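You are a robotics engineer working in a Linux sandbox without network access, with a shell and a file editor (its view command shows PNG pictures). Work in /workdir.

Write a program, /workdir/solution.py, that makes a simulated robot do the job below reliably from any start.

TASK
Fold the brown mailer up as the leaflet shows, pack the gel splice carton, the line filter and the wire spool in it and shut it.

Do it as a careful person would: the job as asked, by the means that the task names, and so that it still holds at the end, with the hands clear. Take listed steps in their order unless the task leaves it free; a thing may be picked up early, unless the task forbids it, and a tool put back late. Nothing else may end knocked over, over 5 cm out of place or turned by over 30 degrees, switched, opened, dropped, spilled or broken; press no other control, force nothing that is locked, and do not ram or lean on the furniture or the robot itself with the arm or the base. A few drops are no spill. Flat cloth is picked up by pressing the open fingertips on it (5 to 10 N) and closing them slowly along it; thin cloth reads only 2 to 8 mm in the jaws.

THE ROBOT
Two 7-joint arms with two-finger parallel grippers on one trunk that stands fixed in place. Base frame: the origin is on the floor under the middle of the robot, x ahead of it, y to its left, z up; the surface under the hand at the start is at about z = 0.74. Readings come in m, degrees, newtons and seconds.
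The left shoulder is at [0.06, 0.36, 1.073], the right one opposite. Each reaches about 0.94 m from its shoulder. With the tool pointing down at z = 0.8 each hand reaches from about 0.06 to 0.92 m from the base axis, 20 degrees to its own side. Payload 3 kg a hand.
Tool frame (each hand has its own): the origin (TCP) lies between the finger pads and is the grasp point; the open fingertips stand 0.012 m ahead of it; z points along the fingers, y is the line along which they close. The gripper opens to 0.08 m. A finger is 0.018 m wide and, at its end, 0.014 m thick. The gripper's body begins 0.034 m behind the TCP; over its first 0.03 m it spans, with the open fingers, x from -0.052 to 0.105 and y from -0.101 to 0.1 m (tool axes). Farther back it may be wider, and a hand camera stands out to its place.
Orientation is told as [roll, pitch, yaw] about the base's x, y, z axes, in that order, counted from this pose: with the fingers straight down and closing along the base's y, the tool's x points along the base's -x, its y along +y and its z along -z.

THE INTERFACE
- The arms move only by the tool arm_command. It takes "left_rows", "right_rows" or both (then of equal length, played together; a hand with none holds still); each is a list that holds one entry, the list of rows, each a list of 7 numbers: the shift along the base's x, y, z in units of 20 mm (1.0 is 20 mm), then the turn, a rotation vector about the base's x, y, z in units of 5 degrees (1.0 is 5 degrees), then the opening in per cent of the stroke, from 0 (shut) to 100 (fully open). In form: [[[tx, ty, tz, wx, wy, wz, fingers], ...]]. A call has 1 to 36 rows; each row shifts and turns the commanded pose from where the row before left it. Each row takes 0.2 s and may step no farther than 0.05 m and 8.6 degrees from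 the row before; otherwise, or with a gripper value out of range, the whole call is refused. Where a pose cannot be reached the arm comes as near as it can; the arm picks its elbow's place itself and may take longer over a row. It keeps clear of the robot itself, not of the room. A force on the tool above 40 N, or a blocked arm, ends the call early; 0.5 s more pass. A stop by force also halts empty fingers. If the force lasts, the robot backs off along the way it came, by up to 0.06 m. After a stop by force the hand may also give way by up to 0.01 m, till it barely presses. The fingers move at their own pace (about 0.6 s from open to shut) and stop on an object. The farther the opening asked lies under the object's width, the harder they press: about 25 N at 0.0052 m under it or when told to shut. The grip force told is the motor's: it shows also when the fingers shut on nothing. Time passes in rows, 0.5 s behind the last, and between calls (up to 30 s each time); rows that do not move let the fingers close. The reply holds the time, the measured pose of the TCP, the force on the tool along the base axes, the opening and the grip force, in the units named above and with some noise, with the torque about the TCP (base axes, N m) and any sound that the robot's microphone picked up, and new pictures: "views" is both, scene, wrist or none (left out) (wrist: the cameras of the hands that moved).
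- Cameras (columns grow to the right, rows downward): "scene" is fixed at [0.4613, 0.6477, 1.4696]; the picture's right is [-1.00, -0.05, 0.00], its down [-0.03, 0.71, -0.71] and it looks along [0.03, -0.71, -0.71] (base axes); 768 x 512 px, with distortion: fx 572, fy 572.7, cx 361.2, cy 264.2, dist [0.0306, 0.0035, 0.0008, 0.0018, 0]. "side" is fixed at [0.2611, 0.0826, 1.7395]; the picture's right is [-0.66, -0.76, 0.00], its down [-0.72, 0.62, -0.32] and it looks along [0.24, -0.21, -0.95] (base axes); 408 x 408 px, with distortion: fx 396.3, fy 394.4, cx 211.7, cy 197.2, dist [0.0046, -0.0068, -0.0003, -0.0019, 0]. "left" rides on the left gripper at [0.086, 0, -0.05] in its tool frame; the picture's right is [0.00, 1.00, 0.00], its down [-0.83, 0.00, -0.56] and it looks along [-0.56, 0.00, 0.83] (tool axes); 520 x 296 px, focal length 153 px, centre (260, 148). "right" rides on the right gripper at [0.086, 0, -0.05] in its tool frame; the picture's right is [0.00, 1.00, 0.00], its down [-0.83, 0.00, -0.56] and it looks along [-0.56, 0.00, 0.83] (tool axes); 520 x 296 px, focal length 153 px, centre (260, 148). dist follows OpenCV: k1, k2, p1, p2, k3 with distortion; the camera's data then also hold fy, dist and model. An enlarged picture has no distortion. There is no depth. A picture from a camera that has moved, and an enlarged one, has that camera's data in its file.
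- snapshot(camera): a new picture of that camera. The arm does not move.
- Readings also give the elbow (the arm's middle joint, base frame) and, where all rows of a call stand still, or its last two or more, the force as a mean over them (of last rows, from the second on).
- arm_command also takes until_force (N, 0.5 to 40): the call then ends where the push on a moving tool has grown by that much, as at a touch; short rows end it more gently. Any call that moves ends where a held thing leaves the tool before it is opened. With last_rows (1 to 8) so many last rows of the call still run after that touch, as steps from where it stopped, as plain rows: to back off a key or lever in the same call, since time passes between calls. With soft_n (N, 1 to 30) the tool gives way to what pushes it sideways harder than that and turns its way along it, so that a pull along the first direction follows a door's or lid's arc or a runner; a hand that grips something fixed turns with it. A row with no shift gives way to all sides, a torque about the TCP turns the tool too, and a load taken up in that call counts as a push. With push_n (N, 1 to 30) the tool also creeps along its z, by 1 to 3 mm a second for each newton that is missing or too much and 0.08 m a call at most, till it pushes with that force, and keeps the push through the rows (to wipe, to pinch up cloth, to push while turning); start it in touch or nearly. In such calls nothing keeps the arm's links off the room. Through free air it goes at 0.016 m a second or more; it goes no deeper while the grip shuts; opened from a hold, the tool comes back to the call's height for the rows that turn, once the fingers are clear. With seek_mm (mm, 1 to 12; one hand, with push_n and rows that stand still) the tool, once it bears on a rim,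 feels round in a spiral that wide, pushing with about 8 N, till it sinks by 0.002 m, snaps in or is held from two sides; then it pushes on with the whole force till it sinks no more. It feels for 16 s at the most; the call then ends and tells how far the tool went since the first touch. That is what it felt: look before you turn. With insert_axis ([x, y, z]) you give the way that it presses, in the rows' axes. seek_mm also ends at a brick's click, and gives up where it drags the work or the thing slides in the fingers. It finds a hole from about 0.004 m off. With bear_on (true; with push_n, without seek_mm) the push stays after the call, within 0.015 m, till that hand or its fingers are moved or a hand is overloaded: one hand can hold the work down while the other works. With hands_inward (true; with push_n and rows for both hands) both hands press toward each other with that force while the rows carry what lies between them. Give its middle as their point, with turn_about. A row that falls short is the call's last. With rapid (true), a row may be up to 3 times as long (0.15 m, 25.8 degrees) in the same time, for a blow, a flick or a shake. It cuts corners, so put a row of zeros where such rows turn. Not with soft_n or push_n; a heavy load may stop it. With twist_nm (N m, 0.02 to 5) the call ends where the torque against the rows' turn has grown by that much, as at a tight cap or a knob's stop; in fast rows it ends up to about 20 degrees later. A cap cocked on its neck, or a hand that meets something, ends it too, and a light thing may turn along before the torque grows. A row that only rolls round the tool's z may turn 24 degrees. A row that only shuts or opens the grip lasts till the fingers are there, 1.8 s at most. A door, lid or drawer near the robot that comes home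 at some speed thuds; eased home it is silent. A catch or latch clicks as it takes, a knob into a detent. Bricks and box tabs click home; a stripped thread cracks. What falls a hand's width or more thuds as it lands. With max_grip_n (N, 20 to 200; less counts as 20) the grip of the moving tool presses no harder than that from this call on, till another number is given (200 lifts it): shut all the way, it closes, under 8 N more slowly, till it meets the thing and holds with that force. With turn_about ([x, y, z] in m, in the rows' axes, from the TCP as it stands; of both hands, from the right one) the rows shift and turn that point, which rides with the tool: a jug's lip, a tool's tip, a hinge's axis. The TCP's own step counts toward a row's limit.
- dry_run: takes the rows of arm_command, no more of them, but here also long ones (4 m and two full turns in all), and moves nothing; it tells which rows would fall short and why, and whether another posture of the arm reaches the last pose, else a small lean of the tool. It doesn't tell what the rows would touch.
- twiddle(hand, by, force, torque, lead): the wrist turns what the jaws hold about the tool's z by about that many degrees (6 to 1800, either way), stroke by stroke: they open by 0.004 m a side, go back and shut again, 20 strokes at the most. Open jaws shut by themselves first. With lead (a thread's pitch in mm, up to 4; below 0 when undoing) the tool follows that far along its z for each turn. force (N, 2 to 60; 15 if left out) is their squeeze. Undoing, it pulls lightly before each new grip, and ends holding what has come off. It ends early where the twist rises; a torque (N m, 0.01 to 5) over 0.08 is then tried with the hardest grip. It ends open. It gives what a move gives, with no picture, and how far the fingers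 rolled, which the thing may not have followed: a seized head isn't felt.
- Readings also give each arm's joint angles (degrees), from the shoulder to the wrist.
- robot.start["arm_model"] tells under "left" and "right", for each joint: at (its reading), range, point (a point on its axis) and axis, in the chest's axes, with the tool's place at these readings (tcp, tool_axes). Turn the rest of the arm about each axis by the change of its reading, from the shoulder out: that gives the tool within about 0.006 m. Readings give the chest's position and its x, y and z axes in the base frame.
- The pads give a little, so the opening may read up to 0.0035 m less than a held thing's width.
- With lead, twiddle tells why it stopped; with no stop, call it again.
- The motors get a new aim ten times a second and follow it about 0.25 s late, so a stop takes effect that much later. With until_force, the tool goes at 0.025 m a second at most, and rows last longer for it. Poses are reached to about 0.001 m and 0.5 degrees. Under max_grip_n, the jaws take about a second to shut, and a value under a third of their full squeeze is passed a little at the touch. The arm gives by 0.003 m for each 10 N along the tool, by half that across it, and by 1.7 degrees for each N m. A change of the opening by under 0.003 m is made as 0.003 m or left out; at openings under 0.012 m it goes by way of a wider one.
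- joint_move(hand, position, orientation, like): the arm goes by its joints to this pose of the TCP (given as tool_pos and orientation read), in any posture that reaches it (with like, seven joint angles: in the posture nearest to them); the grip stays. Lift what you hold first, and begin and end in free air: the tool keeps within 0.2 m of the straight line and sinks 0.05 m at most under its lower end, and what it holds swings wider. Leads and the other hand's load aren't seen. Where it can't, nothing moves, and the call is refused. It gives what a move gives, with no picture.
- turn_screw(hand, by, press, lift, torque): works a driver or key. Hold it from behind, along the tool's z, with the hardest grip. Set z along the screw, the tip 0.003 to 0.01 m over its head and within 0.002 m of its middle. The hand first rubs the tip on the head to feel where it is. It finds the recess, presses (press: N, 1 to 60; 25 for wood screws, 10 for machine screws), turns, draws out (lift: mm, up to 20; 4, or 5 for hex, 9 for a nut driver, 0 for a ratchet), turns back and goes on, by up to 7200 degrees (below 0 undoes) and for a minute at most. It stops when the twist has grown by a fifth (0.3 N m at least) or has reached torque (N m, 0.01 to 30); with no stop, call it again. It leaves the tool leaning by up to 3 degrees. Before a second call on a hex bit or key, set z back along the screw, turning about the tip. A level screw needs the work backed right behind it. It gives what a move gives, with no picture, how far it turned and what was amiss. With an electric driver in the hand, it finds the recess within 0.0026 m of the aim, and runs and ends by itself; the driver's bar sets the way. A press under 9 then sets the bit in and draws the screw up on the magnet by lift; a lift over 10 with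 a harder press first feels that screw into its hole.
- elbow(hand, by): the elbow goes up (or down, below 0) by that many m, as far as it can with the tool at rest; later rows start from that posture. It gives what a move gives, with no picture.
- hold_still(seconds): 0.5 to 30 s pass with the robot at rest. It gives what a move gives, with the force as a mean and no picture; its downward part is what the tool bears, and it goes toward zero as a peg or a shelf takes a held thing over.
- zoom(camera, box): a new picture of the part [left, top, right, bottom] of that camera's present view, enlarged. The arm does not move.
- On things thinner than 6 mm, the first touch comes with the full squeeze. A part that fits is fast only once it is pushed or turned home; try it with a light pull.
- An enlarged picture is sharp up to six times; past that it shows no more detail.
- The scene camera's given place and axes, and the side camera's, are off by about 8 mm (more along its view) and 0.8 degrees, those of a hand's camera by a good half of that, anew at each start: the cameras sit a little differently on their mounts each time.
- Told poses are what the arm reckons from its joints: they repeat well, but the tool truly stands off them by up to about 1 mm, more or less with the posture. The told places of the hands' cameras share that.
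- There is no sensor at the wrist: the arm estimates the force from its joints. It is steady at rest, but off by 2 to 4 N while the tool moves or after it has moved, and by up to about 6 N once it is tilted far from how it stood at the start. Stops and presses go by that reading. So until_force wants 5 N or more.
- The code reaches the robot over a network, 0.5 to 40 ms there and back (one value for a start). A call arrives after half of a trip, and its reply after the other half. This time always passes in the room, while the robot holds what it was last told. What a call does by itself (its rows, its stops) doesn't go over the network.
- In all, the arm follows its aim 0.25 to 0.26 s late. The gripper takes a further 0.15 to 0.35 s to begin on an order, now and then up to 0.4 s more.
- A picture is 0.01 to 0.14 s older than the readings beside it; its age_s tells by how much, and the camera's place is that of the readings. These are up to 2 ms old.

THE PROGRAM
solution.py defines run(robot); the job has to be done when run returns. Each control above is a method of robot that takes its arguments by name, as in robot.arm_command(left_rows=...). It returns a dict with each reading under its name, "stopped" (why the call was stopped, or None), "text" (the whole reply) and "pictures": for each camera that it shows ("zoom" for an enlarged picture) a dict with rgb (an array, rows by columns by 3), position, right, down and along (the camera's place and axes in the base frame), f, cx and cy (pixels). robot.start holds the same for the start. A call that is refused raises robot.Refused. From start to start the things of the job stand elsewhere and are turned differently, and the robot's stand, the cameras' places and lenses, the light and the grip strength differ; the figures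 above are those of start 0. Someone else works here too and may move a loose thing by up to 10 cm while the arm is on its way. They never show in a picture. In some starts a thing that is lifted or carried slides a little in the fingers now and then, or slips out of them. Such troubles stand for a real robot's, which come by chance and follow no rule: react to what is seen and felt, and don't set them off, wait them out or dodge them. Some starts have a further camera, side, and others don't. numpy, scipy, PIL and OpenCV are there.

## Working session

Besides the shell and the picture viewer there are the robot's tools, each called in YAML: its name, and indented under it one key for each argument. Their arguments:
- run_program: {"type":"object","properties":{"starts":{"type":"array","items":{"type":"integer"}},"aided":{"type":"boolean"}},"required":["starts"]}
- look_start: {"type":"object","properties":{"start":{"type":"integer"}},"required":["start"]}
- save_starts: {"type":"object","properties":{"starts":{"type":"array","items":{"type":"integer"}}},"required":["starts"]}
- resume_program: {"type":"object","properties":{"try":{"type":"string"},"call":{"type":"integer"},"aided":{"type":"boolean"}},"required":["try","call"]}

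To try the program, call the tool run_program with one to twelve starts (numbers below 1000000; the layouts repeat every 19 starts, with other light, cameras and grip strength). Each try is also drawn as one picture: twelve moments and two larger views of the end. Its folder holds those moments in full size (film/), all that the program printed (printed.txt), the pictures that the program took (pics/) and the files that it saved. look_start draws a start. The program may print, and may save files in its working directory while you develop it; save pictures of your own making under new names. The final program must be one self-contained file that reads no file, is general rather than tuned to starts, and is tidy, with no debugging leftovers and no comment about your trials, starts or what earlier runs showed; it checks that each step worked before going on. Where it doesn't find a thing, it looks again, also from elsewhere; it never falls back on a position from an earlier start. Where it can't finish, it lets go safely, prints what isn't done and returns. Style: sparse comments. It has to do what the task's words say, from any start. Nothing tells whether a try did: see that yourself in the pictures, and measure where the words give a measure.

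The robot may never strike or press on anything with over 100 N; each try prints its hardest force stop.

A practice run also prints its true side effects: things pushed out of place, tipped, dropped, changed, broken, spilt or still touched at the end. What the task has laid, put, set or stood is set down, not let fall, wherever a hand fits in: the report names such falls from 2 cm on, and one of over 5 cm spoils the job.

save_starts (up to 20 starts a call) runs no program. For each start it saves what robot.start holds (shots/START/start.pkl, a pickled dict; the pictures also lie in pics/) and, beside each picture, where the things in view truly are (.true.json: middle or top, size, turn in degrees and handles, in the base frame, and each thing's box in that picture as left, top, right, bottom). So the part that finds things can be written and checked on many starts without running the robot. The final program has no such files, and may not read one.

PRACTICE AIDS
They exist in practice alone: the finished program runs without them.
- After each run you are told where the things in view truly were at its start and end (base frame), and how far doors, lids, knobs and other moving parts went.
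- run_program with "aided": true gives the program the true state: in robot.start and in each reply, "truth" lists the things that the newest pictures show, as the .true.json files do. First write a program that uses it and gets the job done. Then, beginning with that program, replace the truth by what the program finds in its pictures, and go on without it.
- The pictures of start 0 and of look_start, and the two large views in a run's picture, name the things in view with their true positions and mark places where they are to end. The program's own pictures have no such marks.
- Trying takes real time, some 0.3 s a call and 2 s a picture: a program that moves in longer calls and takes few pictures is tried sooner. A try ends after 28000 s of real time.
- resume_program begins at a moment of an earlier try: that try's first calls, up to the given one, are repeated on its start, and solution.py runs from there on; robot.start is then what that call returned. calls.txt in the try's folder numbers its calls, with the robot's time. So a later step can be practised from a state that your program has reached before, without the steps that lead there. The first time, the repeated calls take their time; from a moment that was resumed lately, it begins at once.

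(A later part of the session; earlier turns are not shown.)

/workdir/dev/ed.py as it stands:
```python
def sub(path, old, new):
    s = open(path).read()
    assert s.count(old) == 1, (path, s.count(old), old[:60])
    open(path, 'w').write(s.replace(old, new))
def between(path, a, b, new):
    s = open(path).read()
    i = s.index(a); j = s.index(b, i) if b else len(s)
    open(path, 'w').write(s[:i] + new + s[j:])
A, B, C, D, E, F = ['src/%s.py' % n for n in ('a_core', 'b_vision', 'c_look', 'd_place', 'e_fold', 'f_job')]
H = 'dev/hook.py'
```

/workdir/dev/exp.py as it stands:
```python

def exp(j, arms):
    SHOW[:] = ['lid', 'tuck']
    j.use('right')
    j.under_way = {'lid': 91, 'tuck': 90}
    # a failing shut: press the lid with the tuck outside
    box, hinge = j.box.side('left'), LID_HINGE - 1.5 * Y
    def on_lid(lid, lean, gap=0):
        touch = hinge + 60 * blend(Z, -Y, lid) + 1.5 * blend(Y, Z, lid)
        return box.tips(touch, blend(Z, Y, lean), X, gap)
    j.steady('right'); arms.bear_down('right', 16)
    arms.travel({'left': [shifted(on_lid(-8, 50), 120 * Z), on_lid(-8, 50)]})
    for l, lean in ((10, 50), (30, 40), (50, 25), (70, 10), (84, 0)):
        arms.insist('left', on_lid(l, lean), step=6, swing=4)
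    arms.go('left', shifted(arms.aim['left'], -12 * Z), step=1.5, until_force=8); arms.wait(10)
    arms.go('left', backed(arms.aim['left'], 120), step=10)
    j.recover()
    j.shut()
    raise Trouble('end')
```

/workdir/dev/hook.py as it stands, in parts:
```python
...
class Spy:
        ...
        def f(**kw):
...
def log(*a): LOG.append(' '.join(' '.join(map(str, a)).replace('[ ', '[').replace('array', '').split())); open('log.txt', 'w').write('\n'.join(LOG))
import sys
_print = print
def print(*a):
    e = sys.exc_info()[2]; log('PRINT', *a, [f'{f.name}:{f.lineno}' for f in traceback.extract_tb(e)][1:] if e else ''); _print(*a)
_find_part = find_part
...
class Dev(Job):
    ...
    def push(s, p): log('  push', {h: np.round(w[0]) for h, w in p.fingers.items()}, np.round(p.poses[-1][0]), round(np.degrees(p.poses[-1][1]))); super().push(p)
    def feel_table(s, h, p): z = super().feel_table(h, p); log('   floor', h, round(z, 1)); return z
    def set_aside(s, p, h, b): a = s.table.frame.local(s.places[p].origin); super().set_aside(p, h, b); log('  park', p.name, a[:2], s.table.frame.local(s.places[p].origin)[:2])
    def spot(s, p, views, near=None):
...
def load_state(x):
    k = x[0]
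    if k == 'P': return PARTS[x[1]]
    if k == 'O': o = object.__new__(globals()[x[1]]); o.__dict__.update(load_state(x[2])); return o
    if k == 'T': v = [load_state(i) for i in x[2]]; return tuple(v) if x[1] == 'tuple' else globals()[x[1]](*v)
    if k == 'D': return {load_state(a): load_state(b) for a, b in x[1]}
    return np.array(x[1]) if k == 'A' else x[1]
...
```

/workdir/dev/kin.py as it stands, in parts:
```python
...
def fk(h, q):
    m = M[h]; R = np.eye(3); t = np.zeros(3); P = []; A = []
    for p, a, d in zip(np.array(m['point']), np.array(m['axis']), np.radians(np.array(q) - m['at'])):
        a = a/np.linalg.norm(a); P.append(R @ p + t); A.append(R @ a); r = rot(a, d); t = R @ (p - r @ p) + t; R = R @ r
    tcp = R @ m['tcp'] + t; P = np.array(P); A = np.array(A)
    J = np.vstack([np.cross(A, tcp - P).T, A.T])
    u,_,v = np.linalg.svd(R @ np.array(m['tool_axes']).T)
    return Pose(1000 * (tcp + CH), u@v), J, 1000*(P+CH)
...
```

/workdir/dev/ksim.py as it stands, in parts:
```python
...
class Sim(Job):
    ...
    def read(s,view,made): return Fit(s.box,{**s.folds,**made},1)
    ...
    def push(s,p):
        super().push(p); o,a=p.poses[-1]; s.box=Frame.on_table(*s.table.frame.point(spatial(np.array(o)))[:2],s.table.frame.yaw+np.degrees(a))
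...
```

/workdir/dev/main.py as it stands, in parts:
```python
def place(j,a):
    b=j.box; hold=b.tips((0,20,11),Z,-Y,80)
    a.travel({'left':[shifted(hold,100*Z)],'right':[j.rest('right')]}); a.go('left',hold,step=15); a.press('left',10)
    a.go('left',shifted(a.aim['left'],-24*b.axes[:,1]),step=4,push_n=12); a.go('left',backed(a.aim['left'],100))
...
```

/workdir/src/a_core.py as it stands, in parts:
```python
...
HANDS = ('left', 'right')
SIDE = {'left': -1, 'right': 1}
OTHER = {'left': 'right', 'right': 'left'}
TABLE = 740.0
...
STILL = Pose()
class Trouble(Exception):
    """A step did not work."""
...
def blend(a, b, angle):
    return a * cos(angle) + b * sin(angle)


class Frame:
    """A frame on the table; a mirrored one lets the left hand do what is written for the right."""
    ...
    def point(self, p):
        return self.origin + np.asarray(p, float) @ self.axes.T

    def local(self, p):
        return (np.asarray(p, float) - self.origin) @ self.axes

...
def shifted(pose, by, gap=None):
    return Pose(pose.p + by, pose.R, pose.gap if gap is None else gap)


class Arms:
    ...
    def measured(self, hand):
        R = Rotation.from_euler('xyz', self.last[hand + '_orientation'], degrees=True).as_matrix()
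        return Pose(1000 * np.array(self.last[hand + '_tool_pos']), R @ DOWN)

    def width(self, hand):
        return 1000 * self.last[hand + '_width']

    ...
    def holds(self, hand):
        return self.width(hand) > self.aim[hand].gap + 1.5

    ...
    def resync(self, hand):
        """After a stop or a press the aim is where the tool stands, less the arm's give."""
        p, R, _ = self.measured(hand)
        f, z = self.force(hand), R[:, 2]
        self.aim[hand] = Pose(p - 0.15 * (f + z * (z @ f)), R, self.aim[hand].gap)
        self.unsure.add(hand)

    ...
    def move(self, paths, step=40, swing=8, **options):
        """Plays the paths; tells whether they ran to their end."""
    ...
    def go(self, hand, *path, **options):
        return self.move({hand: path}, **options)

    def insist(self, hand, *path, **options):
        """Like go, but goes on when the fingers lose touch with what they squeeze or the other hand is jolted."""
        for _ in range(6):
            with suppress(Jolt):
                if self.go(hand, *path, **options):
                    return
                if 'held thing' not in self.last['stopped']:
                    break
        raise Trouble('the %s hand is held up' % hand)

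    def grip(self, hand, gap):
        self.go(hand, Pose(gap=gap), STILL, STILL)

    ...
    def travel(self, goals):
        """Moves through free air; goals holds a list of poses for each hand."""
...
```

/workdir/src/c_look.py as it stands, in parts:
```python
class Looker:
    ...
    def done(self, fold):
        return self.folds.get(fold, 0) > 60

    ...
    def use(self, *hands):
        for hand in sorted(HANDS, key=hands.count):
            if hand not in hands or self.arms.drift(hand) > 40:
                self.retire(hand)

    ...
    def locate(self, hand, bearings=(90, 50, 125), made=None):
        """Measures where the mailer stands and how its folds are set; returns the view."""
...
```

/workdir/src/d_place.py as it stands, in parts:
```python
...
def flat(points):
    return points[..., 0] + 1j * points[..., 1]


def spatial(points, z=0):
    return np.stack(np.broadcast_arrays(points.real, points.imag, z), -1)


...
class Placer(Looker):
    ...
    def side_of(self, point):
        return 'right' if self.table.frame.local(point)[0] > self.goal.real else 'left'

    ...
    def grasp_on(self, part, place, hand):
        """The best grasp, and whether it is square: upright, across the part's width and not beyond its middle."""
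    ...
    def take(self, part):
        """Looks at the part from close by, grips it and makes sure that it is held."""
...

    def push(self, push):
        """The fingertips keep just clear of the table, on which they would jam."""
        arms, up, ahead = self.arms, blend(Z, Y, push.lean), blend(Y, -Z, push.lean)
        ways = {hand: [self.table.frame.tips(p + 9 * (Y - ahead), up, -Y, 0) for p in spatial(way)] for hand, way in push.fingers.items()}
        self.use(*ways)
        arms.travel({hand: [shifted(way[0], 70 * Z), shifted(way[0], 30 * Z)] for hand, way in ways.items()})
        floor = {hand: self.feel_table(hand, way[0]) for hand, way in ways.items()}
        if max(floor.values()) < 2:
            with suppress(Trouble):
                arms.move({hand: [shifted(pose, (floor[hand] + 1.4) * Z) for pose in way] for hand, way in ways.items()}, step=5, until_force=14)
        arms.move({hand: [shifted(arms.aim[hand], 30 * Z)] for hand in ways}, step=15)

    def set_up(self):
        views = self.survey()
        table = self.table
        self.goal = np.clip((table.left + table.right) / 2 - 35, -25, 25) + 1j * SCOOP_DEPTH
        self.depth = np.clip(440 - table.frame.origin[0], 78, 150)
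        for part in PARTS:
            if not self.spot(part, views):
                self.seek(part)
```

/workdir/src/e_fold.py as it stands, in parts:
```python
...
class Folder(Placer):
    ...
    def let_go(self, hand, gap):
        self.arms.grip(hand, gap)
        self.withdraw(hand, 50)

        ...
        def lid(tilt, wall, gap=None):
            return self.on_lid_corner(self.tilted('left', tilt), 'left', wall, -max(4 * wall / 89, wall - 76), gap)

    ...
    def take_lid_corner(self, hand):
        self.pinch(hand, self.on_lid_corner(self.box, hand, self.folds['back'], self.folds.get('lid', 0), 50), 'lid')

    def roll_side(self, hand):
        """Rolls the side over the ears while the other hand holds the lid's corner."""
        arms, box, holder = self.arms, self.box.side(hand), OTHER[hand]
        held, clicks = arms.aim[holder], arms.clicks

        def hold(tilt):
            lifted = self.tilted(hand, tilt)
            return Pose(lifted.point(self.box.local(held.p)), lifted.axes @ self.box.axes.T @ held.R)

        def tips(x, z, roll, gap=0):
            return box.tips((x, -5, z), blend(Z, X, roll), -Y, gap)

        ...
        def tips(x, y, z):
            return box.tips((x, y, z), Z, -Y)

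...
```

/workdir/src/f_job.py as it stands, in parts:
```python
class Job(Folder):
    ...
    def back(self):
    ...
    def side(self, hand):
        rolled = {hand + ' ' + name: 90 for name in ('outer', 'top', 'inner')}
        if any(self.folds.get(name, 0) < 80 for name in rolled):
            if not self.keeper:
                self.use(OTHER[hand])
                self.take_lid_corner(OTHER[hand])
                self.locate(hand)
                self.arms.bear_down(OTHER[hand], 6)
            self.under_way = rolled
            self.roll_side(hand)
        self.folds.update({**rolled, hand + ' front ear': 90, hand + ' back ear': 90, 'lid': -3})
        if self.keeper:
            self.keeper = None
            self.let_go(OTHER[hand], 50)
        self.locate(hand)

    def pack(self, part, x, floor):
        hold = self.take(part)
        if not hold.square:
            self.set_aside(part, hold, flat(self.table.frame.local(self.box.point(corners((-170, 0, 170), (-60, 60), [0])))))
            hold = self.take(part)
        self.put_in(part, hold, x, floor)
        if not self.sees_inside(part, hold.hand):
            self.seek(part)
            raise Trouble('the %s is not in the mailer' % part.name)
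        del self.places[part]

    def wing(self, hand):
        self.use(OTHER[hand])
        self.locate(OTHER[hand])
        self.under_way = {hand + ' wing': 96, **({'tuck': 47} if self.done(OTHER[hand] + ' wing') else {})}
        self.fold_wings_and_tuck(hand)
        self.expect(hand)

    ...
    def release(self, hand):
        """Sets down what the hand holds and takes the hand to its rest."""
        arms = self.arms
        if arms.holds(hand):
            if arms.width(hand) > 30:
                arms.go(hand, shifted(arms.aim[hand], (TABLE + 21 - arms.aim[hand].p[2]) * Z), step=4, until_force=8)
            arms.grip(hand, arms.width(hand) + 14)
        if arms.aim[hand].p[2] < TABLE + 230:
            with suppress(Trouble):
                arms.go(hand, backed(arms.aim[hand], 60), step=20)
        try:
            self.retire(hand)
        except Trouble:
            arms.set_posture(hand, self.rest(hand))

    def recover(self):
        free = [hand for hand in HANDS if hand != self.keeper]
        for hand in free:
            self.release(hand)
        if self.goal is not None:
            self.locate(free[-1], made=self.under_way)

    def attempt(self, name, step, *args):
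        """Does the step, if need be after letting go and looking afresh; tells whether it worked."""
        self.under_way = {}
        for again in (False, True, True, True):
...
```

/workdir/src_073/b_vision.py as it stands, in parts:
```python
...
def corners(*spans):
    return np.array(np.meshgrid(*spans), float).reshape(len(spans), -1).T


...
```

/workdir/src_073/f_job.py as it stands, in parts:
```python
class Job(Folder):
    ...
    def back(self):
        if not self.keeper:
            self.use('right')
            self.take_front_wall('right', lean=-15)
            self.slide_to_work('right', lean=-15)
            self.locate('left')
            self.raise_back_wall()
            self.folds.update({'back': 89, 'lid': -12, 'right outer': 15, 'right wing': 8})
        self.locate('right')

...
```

```bash
cd /workdir && cat runs/082_*/log.txt | grep -o 'floor [a-z]* [-0-9.]*' | awk '{print $3}' | sort -n | uniq -c | tr '\n' ' '; echo; dev/lg 82 start50 | cut -c1-200 | sed -n '/lock the left side ->/,$p'; python3 - <<'E'
from PIL import Image
import glob
fs=sorted(glob.glob('/workdir/runs/082_start50/pics/*_zoom.png'),key=lambda f:int(f.split('/')[-1].split('_')[0]))
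print(len(fs),[f.split('/')[-1] for f in fs[-30:]])
ims=[Image.open(f).resize((450,300)) for f in fs[-28:-22]]
o=Image.new('RGB',(1350,600))
for i,m in enumerate(ims): o.paste(m,(i%3*450,i//3*300))
o.save('/workdir/dev/tmp.png')
E
```

```text
      1 -0.1      10 0       3 0.0       2 0.1       3 0.2       5 0.3       7 0.4       7 0.5       6 0.6       5 0.7       3 0.8       1 0.9 
## 324 lock the left side -> 6 t590
327 spot gel splice carton [725.9 -329.3] 0.92 [-0.1 0.7]
   ! 333 row 7 (right hand): the held thing left the tool; the commanded
337 seen [0.4 98.6] -0.1 a0.99 m0 err [-0.4 -0.1] -0.2 front=90/89 back=88 lid=0/-1 RW=-1/-1
339 seen [0. 98.1] 0.2 a1.00 m0 err [-0.7 -0.5] 0.1 front=90/89 back=88 lid=0/-1 RW=-1/-1
341 seen [0.3 98.1] -0.0 a0.99 m0 err [-0.4 -0.6] -0.1 front=90 back=89/89 lid=-0/-1 RW=-1/-1
343 spot gel splice carton [419.1 -125.2] 0.96 [-0.9 -0.2]
PRINT pack the gel splice carton: the gel splice carton is not in the mailer ['pack:1452']
346 seen [-0.4 98.3] -0.0 a0.96 m0 err [-1.2 -0.4] -0.2 front=90/89 back=88 lid=0/-1 RW=-1/-1
348 spot gel splice carton [418.8 -125. ] 0.91 [-1.2 0. ]
350 spot gel splice carton [417.8 -125.2] 0.9 [-2.2 -0.2]
352 spot gel splice carton [418.1 -125. ] 0.91 [-1.9 0. ]
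354 spot gel splice carton [417.6 -124.7] 0.92 [-2.4 0.3]
356 spot gel splice carton [418.6 -125. ] 0.92 [-1.4 0. ]
358 spot gel splice carton [419.1 -125.2] 0.91 [-0.9 -0.2]
PRINT pack the gel splice carton: the gel splice carton cannot be gripped ['pack:1445', 'take:960']
362 seen [0.7 97.9] 0.1 a0.99 m0 err [-0.1 -0.8] 0.0 front=90/89 back=88 lid=0/-1 RW=-1/-1
364 spot gel splice carton [418.1 -125. ] 0.93 [-1.9 0. ]
366 spot gel splice carton [418.3 -125.2] 0.91 [-1.7 -0.2]
368 spot gel splice carton [418.6 -125. ] 0.93 [-1.4 0. ]
370 spot gel splice carton [418.8 -124.5] 0.91 [-1.2 0.5]
372 spot gel splice carton [418.6 -124.7] 0.92 [-1.4 0.3]
374 spot gel splice carton [418.8 -125. ] 0.92 [-1.2 0. ]
PRINT pack the gel splice carton: the gel splice carton cannot be gripped ['pack:1445', 'take:960']
joint_move 377 right [23.2, -27.5, -16.3, 160.1, -9.8, 46.8, -29.7] [5.7, -26.6, 2.5, 160.2, 1.3, 46.1, -38.0]
380 seen [0.7 97.9] 0.1 a0.99 m0 err [-0.1 -0.8] -0.0 front=90/89 back=88 lid=0/-1 RW=-1/-1
382 spot gel splice carton [419.1 -125.2] 0.91 [-0.9 -0.2]
384 spot gel splice carton [418.8 -124.7] 0.91 [-1.2 0.3]
386 spot gel splice carton [418.6 -125. ] 0.91 [-1.4 0. ]
388 spot gel splice carton [419.1 -125.2] 0.91 [-0.9 -0.2]
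390 spot gel splice carton [418.1 -125. ] 0.91 [-1.9 0. ]
392 spot gel splice carton [419.1 -125.2] 0.91 [-0.9 -0.2]
PRINT pack the gel splice carton: the gel splice carton cannot be gripped ['pack:1445', 'take:960']
TROUBLE 394 Trouble('failed: pack the gel splice carton') []
57 ['271_zoom.png', '314_zoom.png', '322_zoom.png', '368_zoom.png', '372_zoom.png', '383_zoom.png', '385_zoom.png', '387_zoom.png', '389_zoom.png', '392_zoom.png', '394_zoom.png', '396_zoom.png', '398_zoom.png', '400_zoom.png', '402_zoom.png', '405_zoom.png', '409_zoom.png', '411_zoom.png', '413_zoom.png', '415_zoom.png', '417_zoom.png', '419_zoom.png', '421_zoom.png', '427_zoom.png', '429_zoom.png', '431_zoom.png', '433_zoom.png', '435_zoom.png', '437_zoom.png', '440_zoom.png']
```

View /workdir/dev/tmp.png

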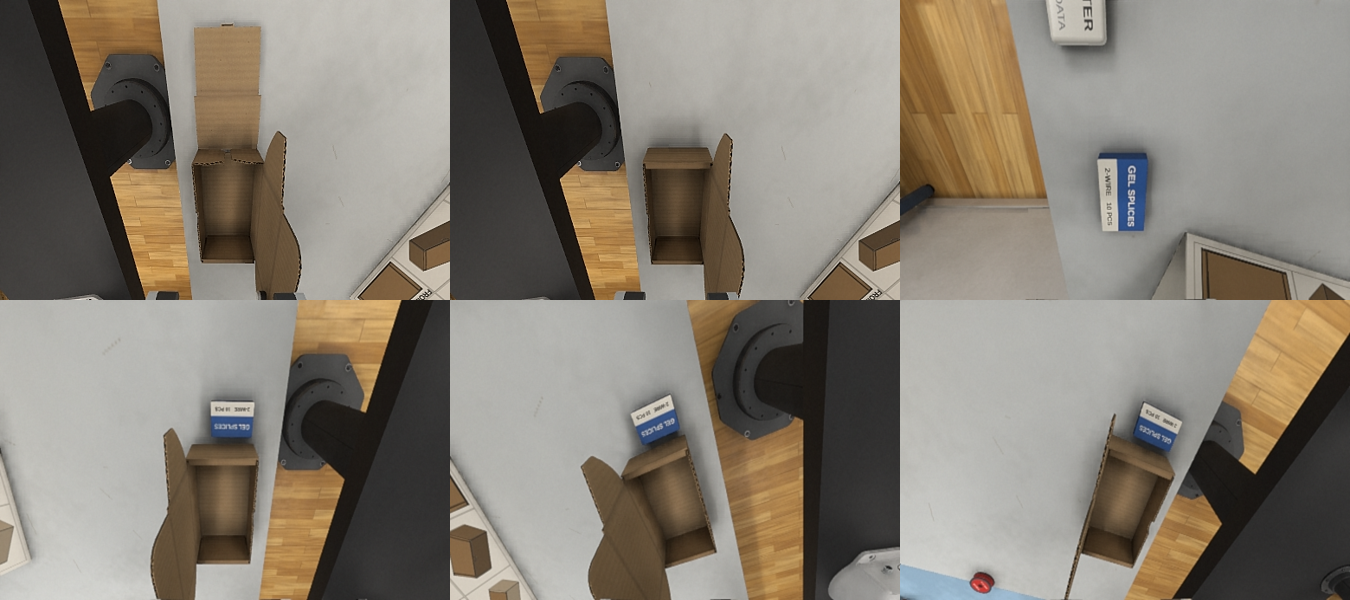

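```bash
cd /workdir && python3 - <<'E'
import glob,re
for d in sorted(glob.glob('runs/07[35]_*')+glob.glob('runs/082_*')):
    L=open(d+'/log.txt').read().split('\n'); last={}; out=[]
    for i,l in enumerate(L):
        m=re.match(r'(\d+) spot (\D+?) \[ ?([-\d.]+) +([-\d.]+) ?\]',l)
        if m:
            p=complex(float(m[3]),float(m[4])); n=m[2]
            if n in last and abs(p-last[n])>14 and not (i+1<len(L) and L[i+1].startswith('park')): out.append(f'{m[1]}:{n[:4]} moved {abs(p-last[n]):.0f}')
            last[n]=p
        if 'held thing' in l and any('lock the left side ->' in k for k in L[:i]) and not any('pack the wire spool ->' in k for k in L[:i]): out.append('SLIP '+l[4:16])
    if out: print(d,out)
E
```

```text
runs/073_start24 ['286:line moved 93', 'SLIP  293 row 7 (', '303:line moved 70']
runs/073_start25 ['SLIP  348 row 3 (']
runs/073_start33 ['296:line moved 54']
runs/073_start34 ['23:gel  moved 58']
runs/075_start42 ['SLIP  286 row 3 (']
runs/075_start47 ['294:line moved 72']
runs/082_start50 ['SLIP  333 row 7 (', '343:gel  moved 368']
runs/082_start53 ['22:gel  moved 66']
runs/082_start59 ['54:wire moved 80']
runs/082_start60 ['374:gel  moved 213', '410:gel  moved 90']
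```

```bash
cd /workdir && python3 - <<'E'
exec(open('dev/ed.py').read())
between(A,'    def insist(self','    def grip(self','''    def insist(self, hand, *path, **options):
        """Like go, but goes on after any stop short of an overload of this hand."""
        for _ in range(6):
            with suppress(Jolt):
                if self.go(hand, *path, **options):
                    return
        raise Trouble('the %s hand is held up' % hand)

''')
between(D,'    def feel_table(','    def set_up(','''    def push(self, push):
        """The fingertips keep just clear of the table, on which they would jam."""
        arms, up, ahead = self.arms, blend(Z, Y, push.lean), blend(Y, -Z, push.lean)
        ways = {hand: [self.table.frame.tips(p + 9 * (Y - ahead), up, -Y, 0) for p in spatial(way, 1.9)] for hand, way in push.fingers.items()}
        self.use(*ways)
        arms.travel({hand: [shifted(way[0], 70 * Z), shifted(way[0], 25 * Z)] for hand, way in ways.items()})
        with suppress(Trouble):
            arms.move({hand: [way[0], STILL, *way] for hand, way in ways.items()}, step=5, until_force=14)
        arms.move({hand: [shifted(arms.aim[hand], 30 * Z)] for hand in ways}, step=15)

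''')
sub(H,'''    def feel_table(s, h, p): z = super().feel_table(h, p); log('   floor', h, round(z, 1)); return z
''','')
sub(E,''''right outer': 15, 'right wing': 8})''',''''right outer': max(15, self.folds.get('right outer', 0)), 'right wing': 8})''')
sub(E,'''    def roll_side(self, hand):''','''    def slide_along(self, hand, offset):
        """Slides the mailer by its lid till it stands that far to the right of the work place."""
        frame = self.table.frame
        by = (self.goal.real + offset - frame.local(self.box.origin)[0]) * frame.axes[:, 0]
        self.use(hand)
        self.take_lid_corner(hand)
        self.arms.go(hand, shifted(self.arms.aim[hand], by), step=6)
        self.box = Frame(self.box.origin + by, self.box.axes)
        self.let_go(hand, 50)
        self.locate(hand)

    def roll_side(self, hand):''')
sub(F,'''        rolled = {hand + ' ' + name: 90 for name in ('outer', 'top', 'inner')}
        if any(self.folds.get(name, 0) < 80 for name in rolled):
''','''        rolled = {hand + ' ' + name: 90 for name in ('outer', 'top', 'inner')}
        if any(self.folds.get(name, 0) < 80 for name in rolled):
            if not self.done('back'):
                self.back()
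''')
sub(F,'''            self.let_go(OTHER[hand], 50)
        self.locate(hand)

    def pack(self, part, x, floor):
        hold = self.take(part)
        if not hold.square:
            self.set_aside(part, hold, flat(self.table.frame.local(self.box.point(corners((-170, 0, 170), (-60, 60), [0])))))
            hold = self.take(part)
''','''            self.let_go(OTHER[hand], 50)
        self.locate(hand)
        if not self.done('back'):
            raise Trouble('the back wall does not stay up')

    def lay_ready(self, part):
        """Moves a part that cannot be taken squarely; one that lies against the mailer is first given room."""
        hand = self.side_of(self.places[part].origin)
        if not self.grasp_on(part, self.places[part], hand).possible:
            self.slide_along(OTHER[hand], -90 * SIDE[hand])
        busy = self.goal.real + 1j * self.depth + flat(corners(np.arange(-240, 241, 60), (-60, 60)))
        self.set_aside(part, self.take(part), busy)

    def pack(self, part, x, floor):
        hold = self.take(part)
        if not hold.square:
            self.set_aside(part, hold, flat(self.table.frame.local(self.box.point(corners((-170, 0, 170), (-60, 60), [0])))))
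            hold = self.take(part)
''')
E
sed -n '/def side/,/def wing/p' src/f_job.py
```

```text
    def side(self, hand):
        rolled = {hand + ' ' + name: 90 for name in ('outer', 'top', 'inner')}
        if any(self.folds.get(name, 0) < 80 for name in rolled):
            if not self.done('back'):
                self.back()
            if not self.keeper:
                self.use(OTHER[hand])
                self.take_lid_corner(OTHER[hand])
                self.locate(hand)
                self.arms.bear_down(OTHER[hand], 6)
            self.under_way = rolled
            self.roll_side(hand)
        self.folds.update({**rolled, hand + ' front ear': 90, hand + ' back ear': 90, 'lid': -3})
        if self.keeper:
            self.keeper = None
            self.let_go(OTHER[hand], 50)
        self.locate(hand)
        if not self.done('back'):
            raise Trouble('the back wall does not stay up')

    def lay_ready(self, part):
        """Moves a part that cannot be taken squarely; one that lies against the mailer is first given room."""
        hand = self.side_of(self.places[part].origin)
        if not self.grasp_on(part, self.places[part], hand).possible:
            self.slide_along(OTHER[hand], -90 * SIDE[hand])
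        busy = self.goal.real + 1j * self.depth + flat(corners(np.arange(-240, 241, 60), (-60, 60)))
        self.set_aside(part, self.take(part), busy)

    def pack(self, part, x, floor):
        hold = self.take(part)
        if not hold.square:
            self.set_aside(part, hold, flat(self.table.frame.local(self.box.point(corners((-170, 0, 170), (-60, 60), [0])))))
            hold = self.take(part)
        self.put_in(part, hold, x, floor)
        if not self.sees_inside(part, hold.hand):
            self.seek(part)
            raise Trouble('the %s is not in the mailer' % part.name)
        del self.places[part]

    def wing(self, hand):
```

```bash
cd /workdir && python3 - <<'E'
exec(open('dev/ed.py').read())
between(E,'    def slide_along(','        self.use(hand)\n        self.take_lid_corner','''    def slide_along(self, hand, far):
        """Slides the mailer by its lid, that far to the right."""
        by = far * self.table.frame.axes[:, 0]
''')
between(F,'    def lay_ready(','        hold = self.take(part)\n        if not hold.square','''    def pack(self, part, x, floor):
        hand = self.side_of(self.places[part].origin)
        if not self.grasp_on(part, self.places[part], hand).possible:
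            self.slide_along(OTHER[hand], -90 * SIDE[hand])
''')
sub(F,'''    def wing(self, hand):
        self.use(OTHER[hand])
''','''    def wing(self, hand):
        astray = self.table.frame.local(self.box.origin)[0] - self.goal.real
        if abs(astray) > 50 and not self.done(OTHER[hand] + ' wing'):
            self.slide_along(OTHER[hand], -astray)
        self.use(OTHER[hand])
''')
between(F,'        if arms.holds(hand):\n            if arms.width','        if arms.aim[hand].p[2] <','''        if arms.holds(hand) and arms.width(hand) > 30:
            arms.go(hand, shifted(arms.aim[hand], (TABLE + 21 - arms.aim[hand].p[2]) * Z), step=4, until_force=8)
        arms.grip(hand, min(80, arms.width(hand) + 14))
''')
sub(F,'''            self.release(hand)
        if self.goal is not None:''','''            self.release(hand)
        if self.keeper and self.arms.measured(self.keeper).p[2] < TABLE + 149:
            # The base has slid out from under the lid.
            self.release(self.keeper)
            self.keeper = None
            self.folds.update(back=50, lid=10)
        if self.goal is not None:''')
E
sed -n '/def pack/,/def attempt/p' src/f_job.py; grep -n "^##" runs/082_start50/log.txt; grep -n "^##" runs/082_start60/log.txt | head -8; ls runs/082_start50/state*
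```

```text
    def pack(self, part, x, floor):
        hand = self.side_of(self.places[part].origin)
        if not self.grasp_on(part, self.places[part], hand).possible:
            self.slide_along(OTHER[hand], -90 * SIDE[hand])
        hold = self.take(part)
        if not hold.square:
            self.set_aside(part, hold, flat(self.table.frame.local(self.box.point(corners((-170, 0, 170), (-60, 60), [0])))))
            hold = self.take(part)
        self.put_in(part, hold, x, floor)
        if not self.sees_inside(part, hold.hand):
            self.seek(part)
            raise Trouble('the %s is not in the mailer' % part.name)
        del self.places[part]

    def wing(self, hand):
        astray = self.table.frame.local(self.box.origin)[0] - self.goal.real
        if abs(astray) > 50 and not self.done(OTHER[hand] + ' wing'):
            self.slide_along(OTHER[hand], -astray)
        self.use(OTHER[hand])
        self.locate(OTHER[hand])
        self.under_way = {hand + ' wing': 96, **({'tuck': 47} if self.done(OTHER[hand] + ' wing') else {})}
        self.fold_wings_and_tuck(hand)
        self.expect(hand)

    def shut(self):
        if self.folds.get('lid', 0) > 25 and not (self.done('lid') and self.done('tuck')):
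            hand = 'right' if self.box.origin[1] > 0 else 'left'
            self.use(OTHER[hand])
            self.under_way = {'lid': 5, 'tuck': 47}
            self.reopen_lid(hand)
            self.locate(hand, made=self.under_way)
        self.use('right')
        self.under_way = {'lid': 91, 'tuck': 90}
        self.shut_lid('left')
        self.expect('left')

    def steps(self):
        return [('find the mailer and the parts', self.set_up), ('raise the front wall', self.front),
                ('fold in the right ears', self.ears, 'right'), ('fold in the left ears', self.ears, 'left'),
                ('raise the back wall', self.back),
                ('lock the right side', self.side, 'right'), ('lock the left side', self.side, 'left'),
                ('pack the gel splice carton', self.pack, CARTON, 22, 3), ('pack the line filter', self.pack, FILTER, -26, 3),
                ('pack the wire spool', self.pack, SPOOL, 22, 20),
                ('fold in the right wing', self.wing, 'right'), ('fold in the left wing', self.wing, 'left'),
                ('shut the lid', self.shut)]

    def release(self, hand):
        """Sets down what the hand holds and takes the hand to its rest."""
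        arms = self.arms
        if arms.holds(hand) and arms.width(hand) > 30:
            arms.go(hand, shifted(arms.aim[hand], (TABLE + 21 - arms.aim[hand].p[2]) * Z), step=4, until_force=8)
        arms.grip(hand, min(80, arms.width(hand) + 14))
        if arms.aim[hand].p[2] < TABLE + 230:
            with suppress(Trouble):
                arms.go(hand, backed(arms.aim[hand], 60), step=20)
        try:
            self.retire(hand)
        except Trouble:
            arms.set_posture(hand, self.rest(hand))

    def recover(self):
        free = [hand for hand in HANDS if hand != self.keeper]
        for hand in free:
            self.release(hand)
        if self.keeper and self.arms.measured(self.keeper).p[2] < TABLE + 149:
            # The base has slid out from under the lid.
            self.release(self.keeper)
            self.keeper = None
            self.folds.update(back=50, lid=10)
        if self.goal is not None:
            self.locate(free[-1], made=self.under_way)

    def attempt(self, name, step, *args):
5:## 14 find the mailer and the parts -> 0 t22
52:## 151 raise the front wall -> 1 t282
56:## 181 fold in the right ears -> 2 t340
59:## 210 fold in the left ears -> 3 t397
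63:## 232 raise the back wall -> 4 t437
69:## 273 lock the right side -> 5 t507
76:## 324 lock the left side -> 6 t590
5:## 14 find the mailer and the parts -> 0 t24
43:## 125 raise the front wall -> 1 t265
46:## 154 fold in the right ears -> 2 t325
49:## 182 fold in the left ears -> 3 t383
52:## 202 raise the back wall -> 4 t422
68:## 277 lock the right side -> 5 t547
83:## 349 lock the left side -> 6 t664
runs/082_start50/state014.txt
runs/082_start50/state151.txt
runs/082_start50/state181.txt
runs/082_start50/state210.txt
runs/082_start50/state232.txt
runs/082_start50/state273.txt
runs/082_start50/state324.txt
```

```bash
cd /workdir && python3 - <<'E'
s50=open('runs/082_start50/state324.txt').read(); s60=open('runs/082_start60/state202.txt').read()
open('dev/exp.py','w').write(f'''
def exp(j, arms):
    global FIRST, LAST, STATE
    late = j.robot.start['time_s'] > 520
    STATE = ({s50}) if late else ({s60})
    d, aim, arms.clicks, j.robot.n = load_state(STATE); j.__dict__.update(d); j.under_way = {{}}
    arms.aim = aim
    for h in HANDS:
        if h != j.keeper: arms.resync(h); arms.aim[h] = arms.aim[h]._replace(gap=arms.width(h))
    FIRST, LAST = (6, 11) if late else (4, 6)
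    if not late:
        j.under_way = {{'right ' + name: 90 for name in ('outer', 'top', 'inner')}}
        j.recover()
''')
E
EXP=1 dev/mk 0 11
```

```text
(no output)
```

resume_program:
  try: "082_start60"
  call: 222
  aided: true

```text
start 60: the program ran to its end; ended at 683 s after 138 calls; force stops 0; side effects: none; picture: runs/084_start60/film.png
truly, at the start (base frame, m): brown mailer middle [0.496, -0.047, 0.741], turned 129.0 degrees; gel splice carton middle [0.542, -0.302, 0.748], turned -42.0 degrees; brown mailer inside top [0.493, -0.05, 0.743], turned 129.0 degrees; line filter middle [0.393, -0.323, 0.749], turned 117.0 degrees; wire spool middle [0.645, 0.257, 0.748], turned -103.0 degrees; brown mailer right front ear middle [0.493, 0.089, 0.741], turned to -0.0 degrees (shut 90.0, open 0.0); brown mailer right wall top middle [0.396, 0.076, 0.741], turned to -0.0 degrees (shut 90.0, open 0.0); brown mailer right inner wall middle [0.373, 0.104, 0.741], turned to -0.0 degrees (shut 90.0, open 0.0); brown mailer right outer wall middle [0.419, 0.048, 0.741], turned to -0.0 degrees (shut 90.0, open 0.0); brown mailer left inner wall middle [0.619, -0.198, 0.741], turned to -0.0 degrees (shut 90.0, open 0.0); brown mailer left wall top middle [0.596, -0.17, 0.741], turned to -0.0 degrees (shut 90.0, open 0.0); brown mailer left back ear middle [0.499, -0.183, 0.741], turned to 0.0 degrees (shut 90.0, open 0.0); brown mailer front wall middle [0.562, 0.006, 0.741], turned to 0.0 degrees (shut 90.0, open 0.0); brown mailer left lid wing middle [0.429, -0.232, 0.741], turned to 0.0 degrees (shut 90.0, open 0.0); brown mailer left outer wall middle [0.573, -0.142, 0.741], turned to -0.0 degrees (shut 90.0, open 0.0);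 brown mailer right back ear middle [0.363, -0.016, 0.741], turned to 0.0 degrees (shut 90.0, open 0.0)
truly, at the end (base frame, m): brown mailer middle [0.43, 0.025, 0.741], turned -88.0 degrees; gel splice carton middle [0.432, 0.003, 0.751], turned 2.0 degrees; brown mailer inside top [0.434, 0.025, 0.743], turned -88.0 degrees; line filter middle [0.393, -0.323, 0.749], turned 117.0 degrees; wire spool middle [0.687, 0.302, 0.748], turned -74.0 degrees; brown mailer tuck flap middle [0.488, 0.027, 0.938], turned to -0.0 degrees (shut 90.0, open 0.0); brown mailer right lid wing middle [0.487, -0.075, 0.858], turned to 0.0 degrees (shut 90.0, open 0.0); brown mailer lid middle [0.484, 0.027, 0.858], turned to -1.3 degrees (shut 90.0, open 0.0); brown mailer right wall top middle [0.432, -0.06, 0.808], turned to 91.7 degrees (shut 90.0, open 0.0); brown mailer left lid wing middle [0.482, 0.128, 0.858], turned to -1.4 degrees (shut 90.0, open 0.0); brown mailer right inner wall middle [0.432, -0.056, 0.776], turned to 87.7 degrees (shut 90.0, open 0.0); brown mailer right outer wall middle [0.432, -0.063, 0.775], turned to 89.6 degrees (shut 90.0, open 0.0); brown mailer right front ear middle [0.403, -0.061, 0.774], turned to 89.4 degrees (shut 90.0, open 0.0); brown mailer right back ear middle [0.461, -0.059, 0.774], turned to 89.4 degrees (shut 90.0, open 0.0); brown mailer left wall top middle [0.428, 0.11, 0.808], turned to 91.9 degrees (shut 90.0, open 0.0); brown mailer front wall middle [0.378, 0.024, 0.775], turned to 89.3 degrees (shut 90.0, open 0.0)
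truly, parts that move: brown mailer right front ear turns from 90 (shut) to 0 (open) degrees: -0 at the start, -0 to 94.7 on the way, 89.4 at the end; brown mailer right wall top turns from 90 (shut) to 0 (open) degrees: -0 at the start, -0 to 99.3 on the way, 91.7 at the end; brown mailer right inner wall turns from 90 (shut) to 0 (open) degrees: -0 at the start, -0 to 118.5 on the way, 87.7 at the end; brown mailer right outer wall turns from 90 (shut) to 0 (open) degrees: -0 at the start, -0 to 90.5 on the way, 89.6 at the end; brown mailer left inner wall turns from 90 (shut) to 0 (open) degrees: -0 at the start, -0 to 110.2 on the way, 87.5 at the end; brown mailer left wall top turns from 90 (shut) to 0 (open) degrees: -0 at the start, -0 to 98.1 on the way, 91.9 at the end; brown mailer left back ear turns from 90 (shut) to 0 (open) degrees: 0 at the start, 0 to 90.2 on the way, 89.4 at the end; brown mailer front wall turns from 90 (shut) to 0 (open) degrees: 0 at the start, 0 to 89.3 on the way, 89.3 at the end
DONE
```

resume_program:
  try: "082_start50"
  call: 343
  aided: true

```text
start 50: the program ran to its end; ended at 958 s after 199 calls; force stops 1, the hardest at 40 N; side effects: none; picture: runs/085_start50/film.png
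truly, at the start (base frame, m): brown mailer middle [0.554, 0.042, 0.741], turned 148.0 degrees; gel splice carton middle [0.696, -0.29, 0.748], turned 11.0 degrees; brown mailer inside top [0.552, 0.039, 0.743], turned 148.0 degrees; line filter middle [0.555, -0.294, 0.749], turned 88.0 degrees; wire spool middle [0.606, 0.26, 0.748], turned -86.0 degrees; brown mailer front wall middle [0.598, 0.114, 0.741], turned to 0.0 degrees (shut 90.0, open 0.0); brown mailer right front ear middle [0.506, 0.17, 0.741], turned to -0.0 degrees (shut 90.0, open 0.0); brown mailer left front ear middle [0.689, 0.057, 0.741], turned to -0.0 degrees (shut 90.0, open 0.0); splice tray middle [0.685, 0.475, 0.745], turned -1.0 degrees; brown mailer left lid wing middle [0.552, -0.154, 0.741], turned to 0.0 degrees (shut 90.0, open 0.0); brown mailer right outer wall middle [0.45, 0.106, 0.741], turned to -0.0 degrees (shut 90.0, open 0.0); brown mailer tuck flap middle [0.423, -0.169, 0.741], turned to -0.0 degrees (shut 90.0, open 0.0); brown mailer right wall top middle [0.419, 0.126, 0.741], turned to -0.0 degrees (shut 90.0, open 0.0); brown mailer left outer wall middle [0.658, -0.022, 0.741], turned to -0.0 degrees (shut 90.0, open 0.0); brown mailer lid middle [0.465, -0.101, 0.741], turned to -0.0 degrees (shut 90.0, open 0.0); brown mailer right inner wall middle [0.388, 0.144, 0.741], turned to -0.0 degrees (shut 90.0, open 0.0)
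truly, at the end (base frame, m): brown mailer middle [0.437, 0.004, 0.741], turned -88.0 degrees; gel splice carton middle [0.437, -0.02, 0.751], turned 3.0 degrees; brown mailer inside top [0.441, 0.004, 0.743], turned -88.0 degrees; line filter middle [0.438, 0.03, 0.752], turned 2.0 degrees; wire spool middle [0.432, -0.018, 0.768], turned -30.0 degrees; brown mailer left wall top middle [0.433, 0.089, 0.808], turned to 91.5 degrees (shut 90.0, open 0.0); brown mailer lid middle [0.437, 0.004, 0.806], turned to 91.5 degrees (shut 90.0, open 0.0); brown mailer left lid wing middle [0.435, 0.078, 0.782], turned to 95.4 degrees (shut 90.0, open 0.0); brown mailer left inner wall middle [0.433, 0.085, 0.776], turned to 87.9 degrees (shut 90.0, open 0.0); brown mailer left outer wall middle [0.433, 0.092, 0.775], turned to 89.6 degrees (shut 90.0, open 0.0); brown mailer left back ear middle [0.461, 0.09, 0.773], turned to 89.5 degrees (shut 90.0, open 0.0); brown mailer left front ear middle [0.404, 0.087, 0.774], turned to 89.4 degrees (shut 90.0, open 0.0); brown mailer back wall middle [0.487, 0.006, 0.775], turned to 91.0 degrees (shut 90.0, open 0.0); brown mailer right wall top middle [0.44, -0.082, 0.808], turned to 90.8 degrees (shut 90.0, open 0.0); brown mailer tuck flap middle [0.388, 0.001, 0.774], turned to 88.1 degrees (shut 90.0, open 0.0); brown mailer front wall middle [0.385, 0.001, 0.775], turned to 89.3 degrees (shut 90.0, open 0.0)
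truly, parts that move: brown mailer front wall turns from 90 (shut) to 0 (open) degrees: 0 at the start, 0 to 141.1 on the way, 89.3 at the end; brown mailer right front ear turns from 90 (shut) to 0 (open) degrees: -0 at the start, -12.7 to 159.3 on the way, 89.7 at the end; brown mailer left front ear turns from 90 (shut) to 0 (open) degrees: -0 at the start, -12.7 to 160 on the way, 89.4 at the end; brown mailer left lid wing turns from 90 (shut) to 0 (open) degrees: 0 at the start, -1.3 to 161.2 on the way, 95.4 at the end; brown mailer right outer wall turns from 90 (shut) to 0 (open) degrees: -0 at the start, -0 to 90.5 on the way, 89.6 at the end; brown mailer tuck flap turns from 90 (shut) to 0 (open) degrees: -0 at the start, -0.4 to 115.4 on the way, 88.1 at the end; brown mailer right wall top turns from 90 (shut) to 0 (open) degrees: -0 at the start, -0.1 to 98.4 on the way, 90.8 at the end; brown mailer left outer wall turns from 90 (shut) to 0 (open) degrees: -0 at the start, -0 to 90.5 on the way, 89.6 at the end
pack the gel splice carton: the gel splice carton cannot be gripped
DONE
```

```bash
cd /workdir; dev/lg 84 | cut -c1-160 | grep -v joint_move | head -24; dev/lg 85 | cut -c1-160 | grep -v joint_move | head -34
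```

```text
runs/084_start60
211 seen [-28.5 82.3] 3.6 a1.00 m0 err [-1.6 -1.5] -0.4 front=85 back=47/47 lid=15/15 RO=51/51 RW=1/1 RT=24/55 RI=90/56
219 seen [-24.5 149.6] -0.0 a0.93 m3187 err [-0.6 -0.3] -0.0 front=86/85 back=45/44 lid=13 RO=51/51 RW=-1 RT=24/55
231 seen [-25.2 145.4] 0.5 a0.97 m0 err [-1.2 -1.5] -0.5 front=85/85 back=92/93 lid=-15/-16 RO=51 RW=2/1 RT=28
   ! 248 row 5 (right hand): the held thing left the tool; the commanded
   ! 253 heard: click
271 seen [-26. 144.6] 1.5 a0.98 m0 err [-1. -1.3] -0.4 front=89 back=87 lid=-1/-2 RW=1/1
## 272 lock the right side -> 5 t573
278 seen [-25.7 145. ] 1.5 a0.92 m33 err [-0.8 -0.9] -0.5 front=90/88 back=87/88 lid=0/-2 RW=-0/1
   ! 300 row 4 (left hand): the held thing left the tool; the commanded 
   ! 305 heard: click
319 seen [-24.5 144.3] 1.5 a1.00 m0 err [0.5 -0.7] -0.5 front=91 back=87/89 lid=1/-1 RW=-0/0
## 320 lock the left side -> 6 t650
323 spot gel splice carton [541.1 -301.2] 0.96 [-0.9 0.8]
339 seen [-26.1 143.4] 1.2 a0.98 m436 err [-1.2 -1.4] -0.7 front=90/89 back=88 lid=-0/-1 RW=-0/0 g[23 3 11]1
## 340 pack the gel splice carton -> 7 t683
DONE
runs/085_start50
327 spot gel splice carton False 0 False
329 spot gel splice carton [418.1 -124.5] 0.95 [-1.9 0.5]
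331 spot gel splice carton [417.8 -125.2] 0.93 [-2.2 -0.2]
333 spot gel splice carton [418.8 -125. ] 0.92 [-1.2 0. ]
335 spot gel splice carton [418.6 -124.7] 0.93 [-1.4 0.3]
337 spot gel splice carton [418.1 -125. ] 0.93 [-1.9 0. ]
339 spot gel splice carton [418.3 -124.5] 0.91 [-1.7 0.5]
PRINT pack the gel splice carton: the gel splice carton cannot be gripped ['pack:1449', 'take:958']
345 seen [-1.7 99.7] 0.1 a0.98 m0 err [-2.5 1. ] -0.0 front=90/89 back=88 lid=0/-1 RW=-1/-1
356 seen [-89.2 100.3] 0.3 a0.97 m0 err [-0. -1.2] 0.2 front=90/89 back=89/89 lid=-1/-1 RW=-1/-1
359 spot gel splice carton [418.6 -125.2] 0.91 [-1.4 -0.2]
   ! 368 row 7 (right hand): the held thing left the tool; the commanded
374 seen [-89.5 101.4] -0.1 a0.99 m459 err [-0.3 -0.1] -0.3 front=90 back=89/89 lid=0/-1 RW=-1/-1 g[23 -1 11]0
## 375 pack the gel splice carton -> 7 t691
377 spot line filter [596.1 -360. ] 0.82 [-0.9 -1. ]
393 seen [-90.5 101. ] -0.1 a0.99 m1055 err [-1.3 -0.5] -0.2 front=90 back=89/89 lid=0/-1 RW=-1/-1 g[24 0 11]0 l[-26 2 12]0
## 394 pack the line filter -> 8 t722
397 spot wire spool [696.2 314.3] 1.04 [0.2 1.3]
413 seen [-89. 100.4] 0.3 a0.99 m582 err [0.2 -1.1] 0.2 front=90 back=89/89 lid=-1/-1 RW=-1/-1 g[23 0 11]-0 l[-27 3 12]-0 w[20 -6 28]-32
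## 414 pack the wire spool -> 9 t757
423 seen [ 0.7 100.6] 0.2 a0.97 m572 err [0.9 -1.1] 0.1 front=90 back=89 lid=-2/-1 RW=-1/-1 g[22 0 11]-0 l[-27 3 12]-0 w[20 -6 28]-33
426 seen [-0. 101.] 0.1 a0.97 m570 err [0.2 -0.6] 0.0 front=90 back=90/89 lid=-2/-1 RW=-1/-1 g[23 0 11]-0 l[-26 3 12]-0 w[21 -6 28]-33
447 seen [-1.5 101.1] -0.3 a0.99 m578 err [-1.3 -0.6] -0.4 front=90 back=90/90 lid=-1/-1 RW=95/94 g[24 1 11]0 l[-25 3 12]0 w[23 -5 28]-32
## 448 fold in the right wing -> 10 t824
450 seen [ 0.1 101.3] -0.5 a0.99 m586 err [0.3 -0.4] -0.6 front=90 back=90/90 lid=-2/-1 RW=93/94 g[23 1 11]1 l[-26 3 12]1 w[22 -5 28]-31
473 seen [-0. 104.1] 0.3 a0.98 m188 err [0.2 -0.6] 0.1 front=90/90 back=91 lid=1/1 RW=95/94 LW=95/96 tuck=46/47 g[23 1 11]-0 l[-26 3 12]-0 w[21 -5 28]-32
## 474 fold in the left wing -> 11 t879
   ! 479 row 9 (right hand): the force on the tool changed by as much as
   ! 509 row 6 (left hand): the force on the tool changed by as much as 
522 seen [-3.7 100.3] 2.3 a0.96 m0 err [0.4 -1.4] 0.2 front=90/89 back=91/91 lid=83/92 RW=95 LW=95/95 tuck=90/88 g[24 0 11]1 l[-26 3 12]-0 w[21 -4 28]-32
## 523 shut the lid -> 12 t958
DONE
```

```bash
cd /workdir && python3 - <<'E'
exec(open('dev/kin.py').read())
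for f,a,b in (('085_start50',360,372),('082_start50',328,335)):
  for l in open(f'runs/{f}/joints.txt'):
    n,st,ql,qr=eval(l)
    if a<=n<=b: print(n,st[-4:],fk('right',np.array(qr))[0].p.round(1))
E
grep -n -A3 "^368\|^387" runs/085_start50/calls.txt | head
```

```text
360 ['pack', 'take', 'travel', 'move'] [ 411.8 -126.   788.1]
361 ['pack', 'take', 'go', 'move'] [ 411.9 -124.7  761. ]
362 ['take', 'grip', 'go', 'move'] [ 411.7 -125.4  760.2]
363 ['pack', 'put_in', 'go', 'move'] [ 412.  -125.4  788.7]
364 ['pack', 'put_in', 'travel', 'move'] [ 415.7 -191.4  788.4]
365 ['pack', 'put_in', 'travel', 'move'] [415.3  67.6 842.5]
366 ['pack', 'put_in', 'go', 'move'] [429.4  66.2 841.8]
367 ['pack', 'put_in', 'go', 'move'] [429.3  67.1 803.9]
368 ['pack', 'put_in', 'go', 'move'] [428.2  66.3 779.8]
369 ['put_in', 'grip', 'go', 'move'] [428.7  66.6 780.7]
370 ['pack', 'put_in', 'go', 'move'] [415.7  66.8 847.1]
372 ['retire', 'over', 'travel', 'move'] [ 415.5 -220.4  980.3]
328 ['pack', 'take', 'travel', 'move'] [ 720.5 -330.4  789.2]
329 ['pack', 'take', 'go', 'move'] [ 720.6 -329.   760.6]
330 ['take', 'grip', 'go', 'move'] [ 720.6 -329.1  760.6]
331 ['pack', 'put_in', 'go', 'move'] [ 720.3 -328.   789.3]
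332 ['pack', 'put_in', 'travel', 'move'] [ 413.7 -281.2  788.5]
333 ['pack', 'put_in', 'travel', 'move'] [412.7 -69.8 842.5]
335 ['retire', 'over', 'travel', 'move'] [ 412.5 -310.4  980.1]
368:368 648.1 s arm_command
369-369 649.8 s arm_command
370-370 653.3 s arm_command
371-371 655.3 s arm_command
--
387:387 681.8 s arm_command
388-388 683.1 s arm_command
389-389 684.6 s arm_command
390-390 685.7 s hold_still
```

```bash
cd /workdir && python3 - <<'E'
from PIL import Image
import glob
o=Image.new('RGB',(1500,1000))
for k,s in enumerate(('62','50')):
    fs=sorted(glob.glob(f'/workdir/runs/082_start{s}/pics/*_zoom.png'),key=lambda f:int(f.split('/')[-1].split('_')[0]))
    for i in range(2): o.paste(Image.open(fs[i]).resize((750,500)),(i*750,k*500))
o.save('/workdir/dev/tmp.png')
E
```

```text
(no output)
```

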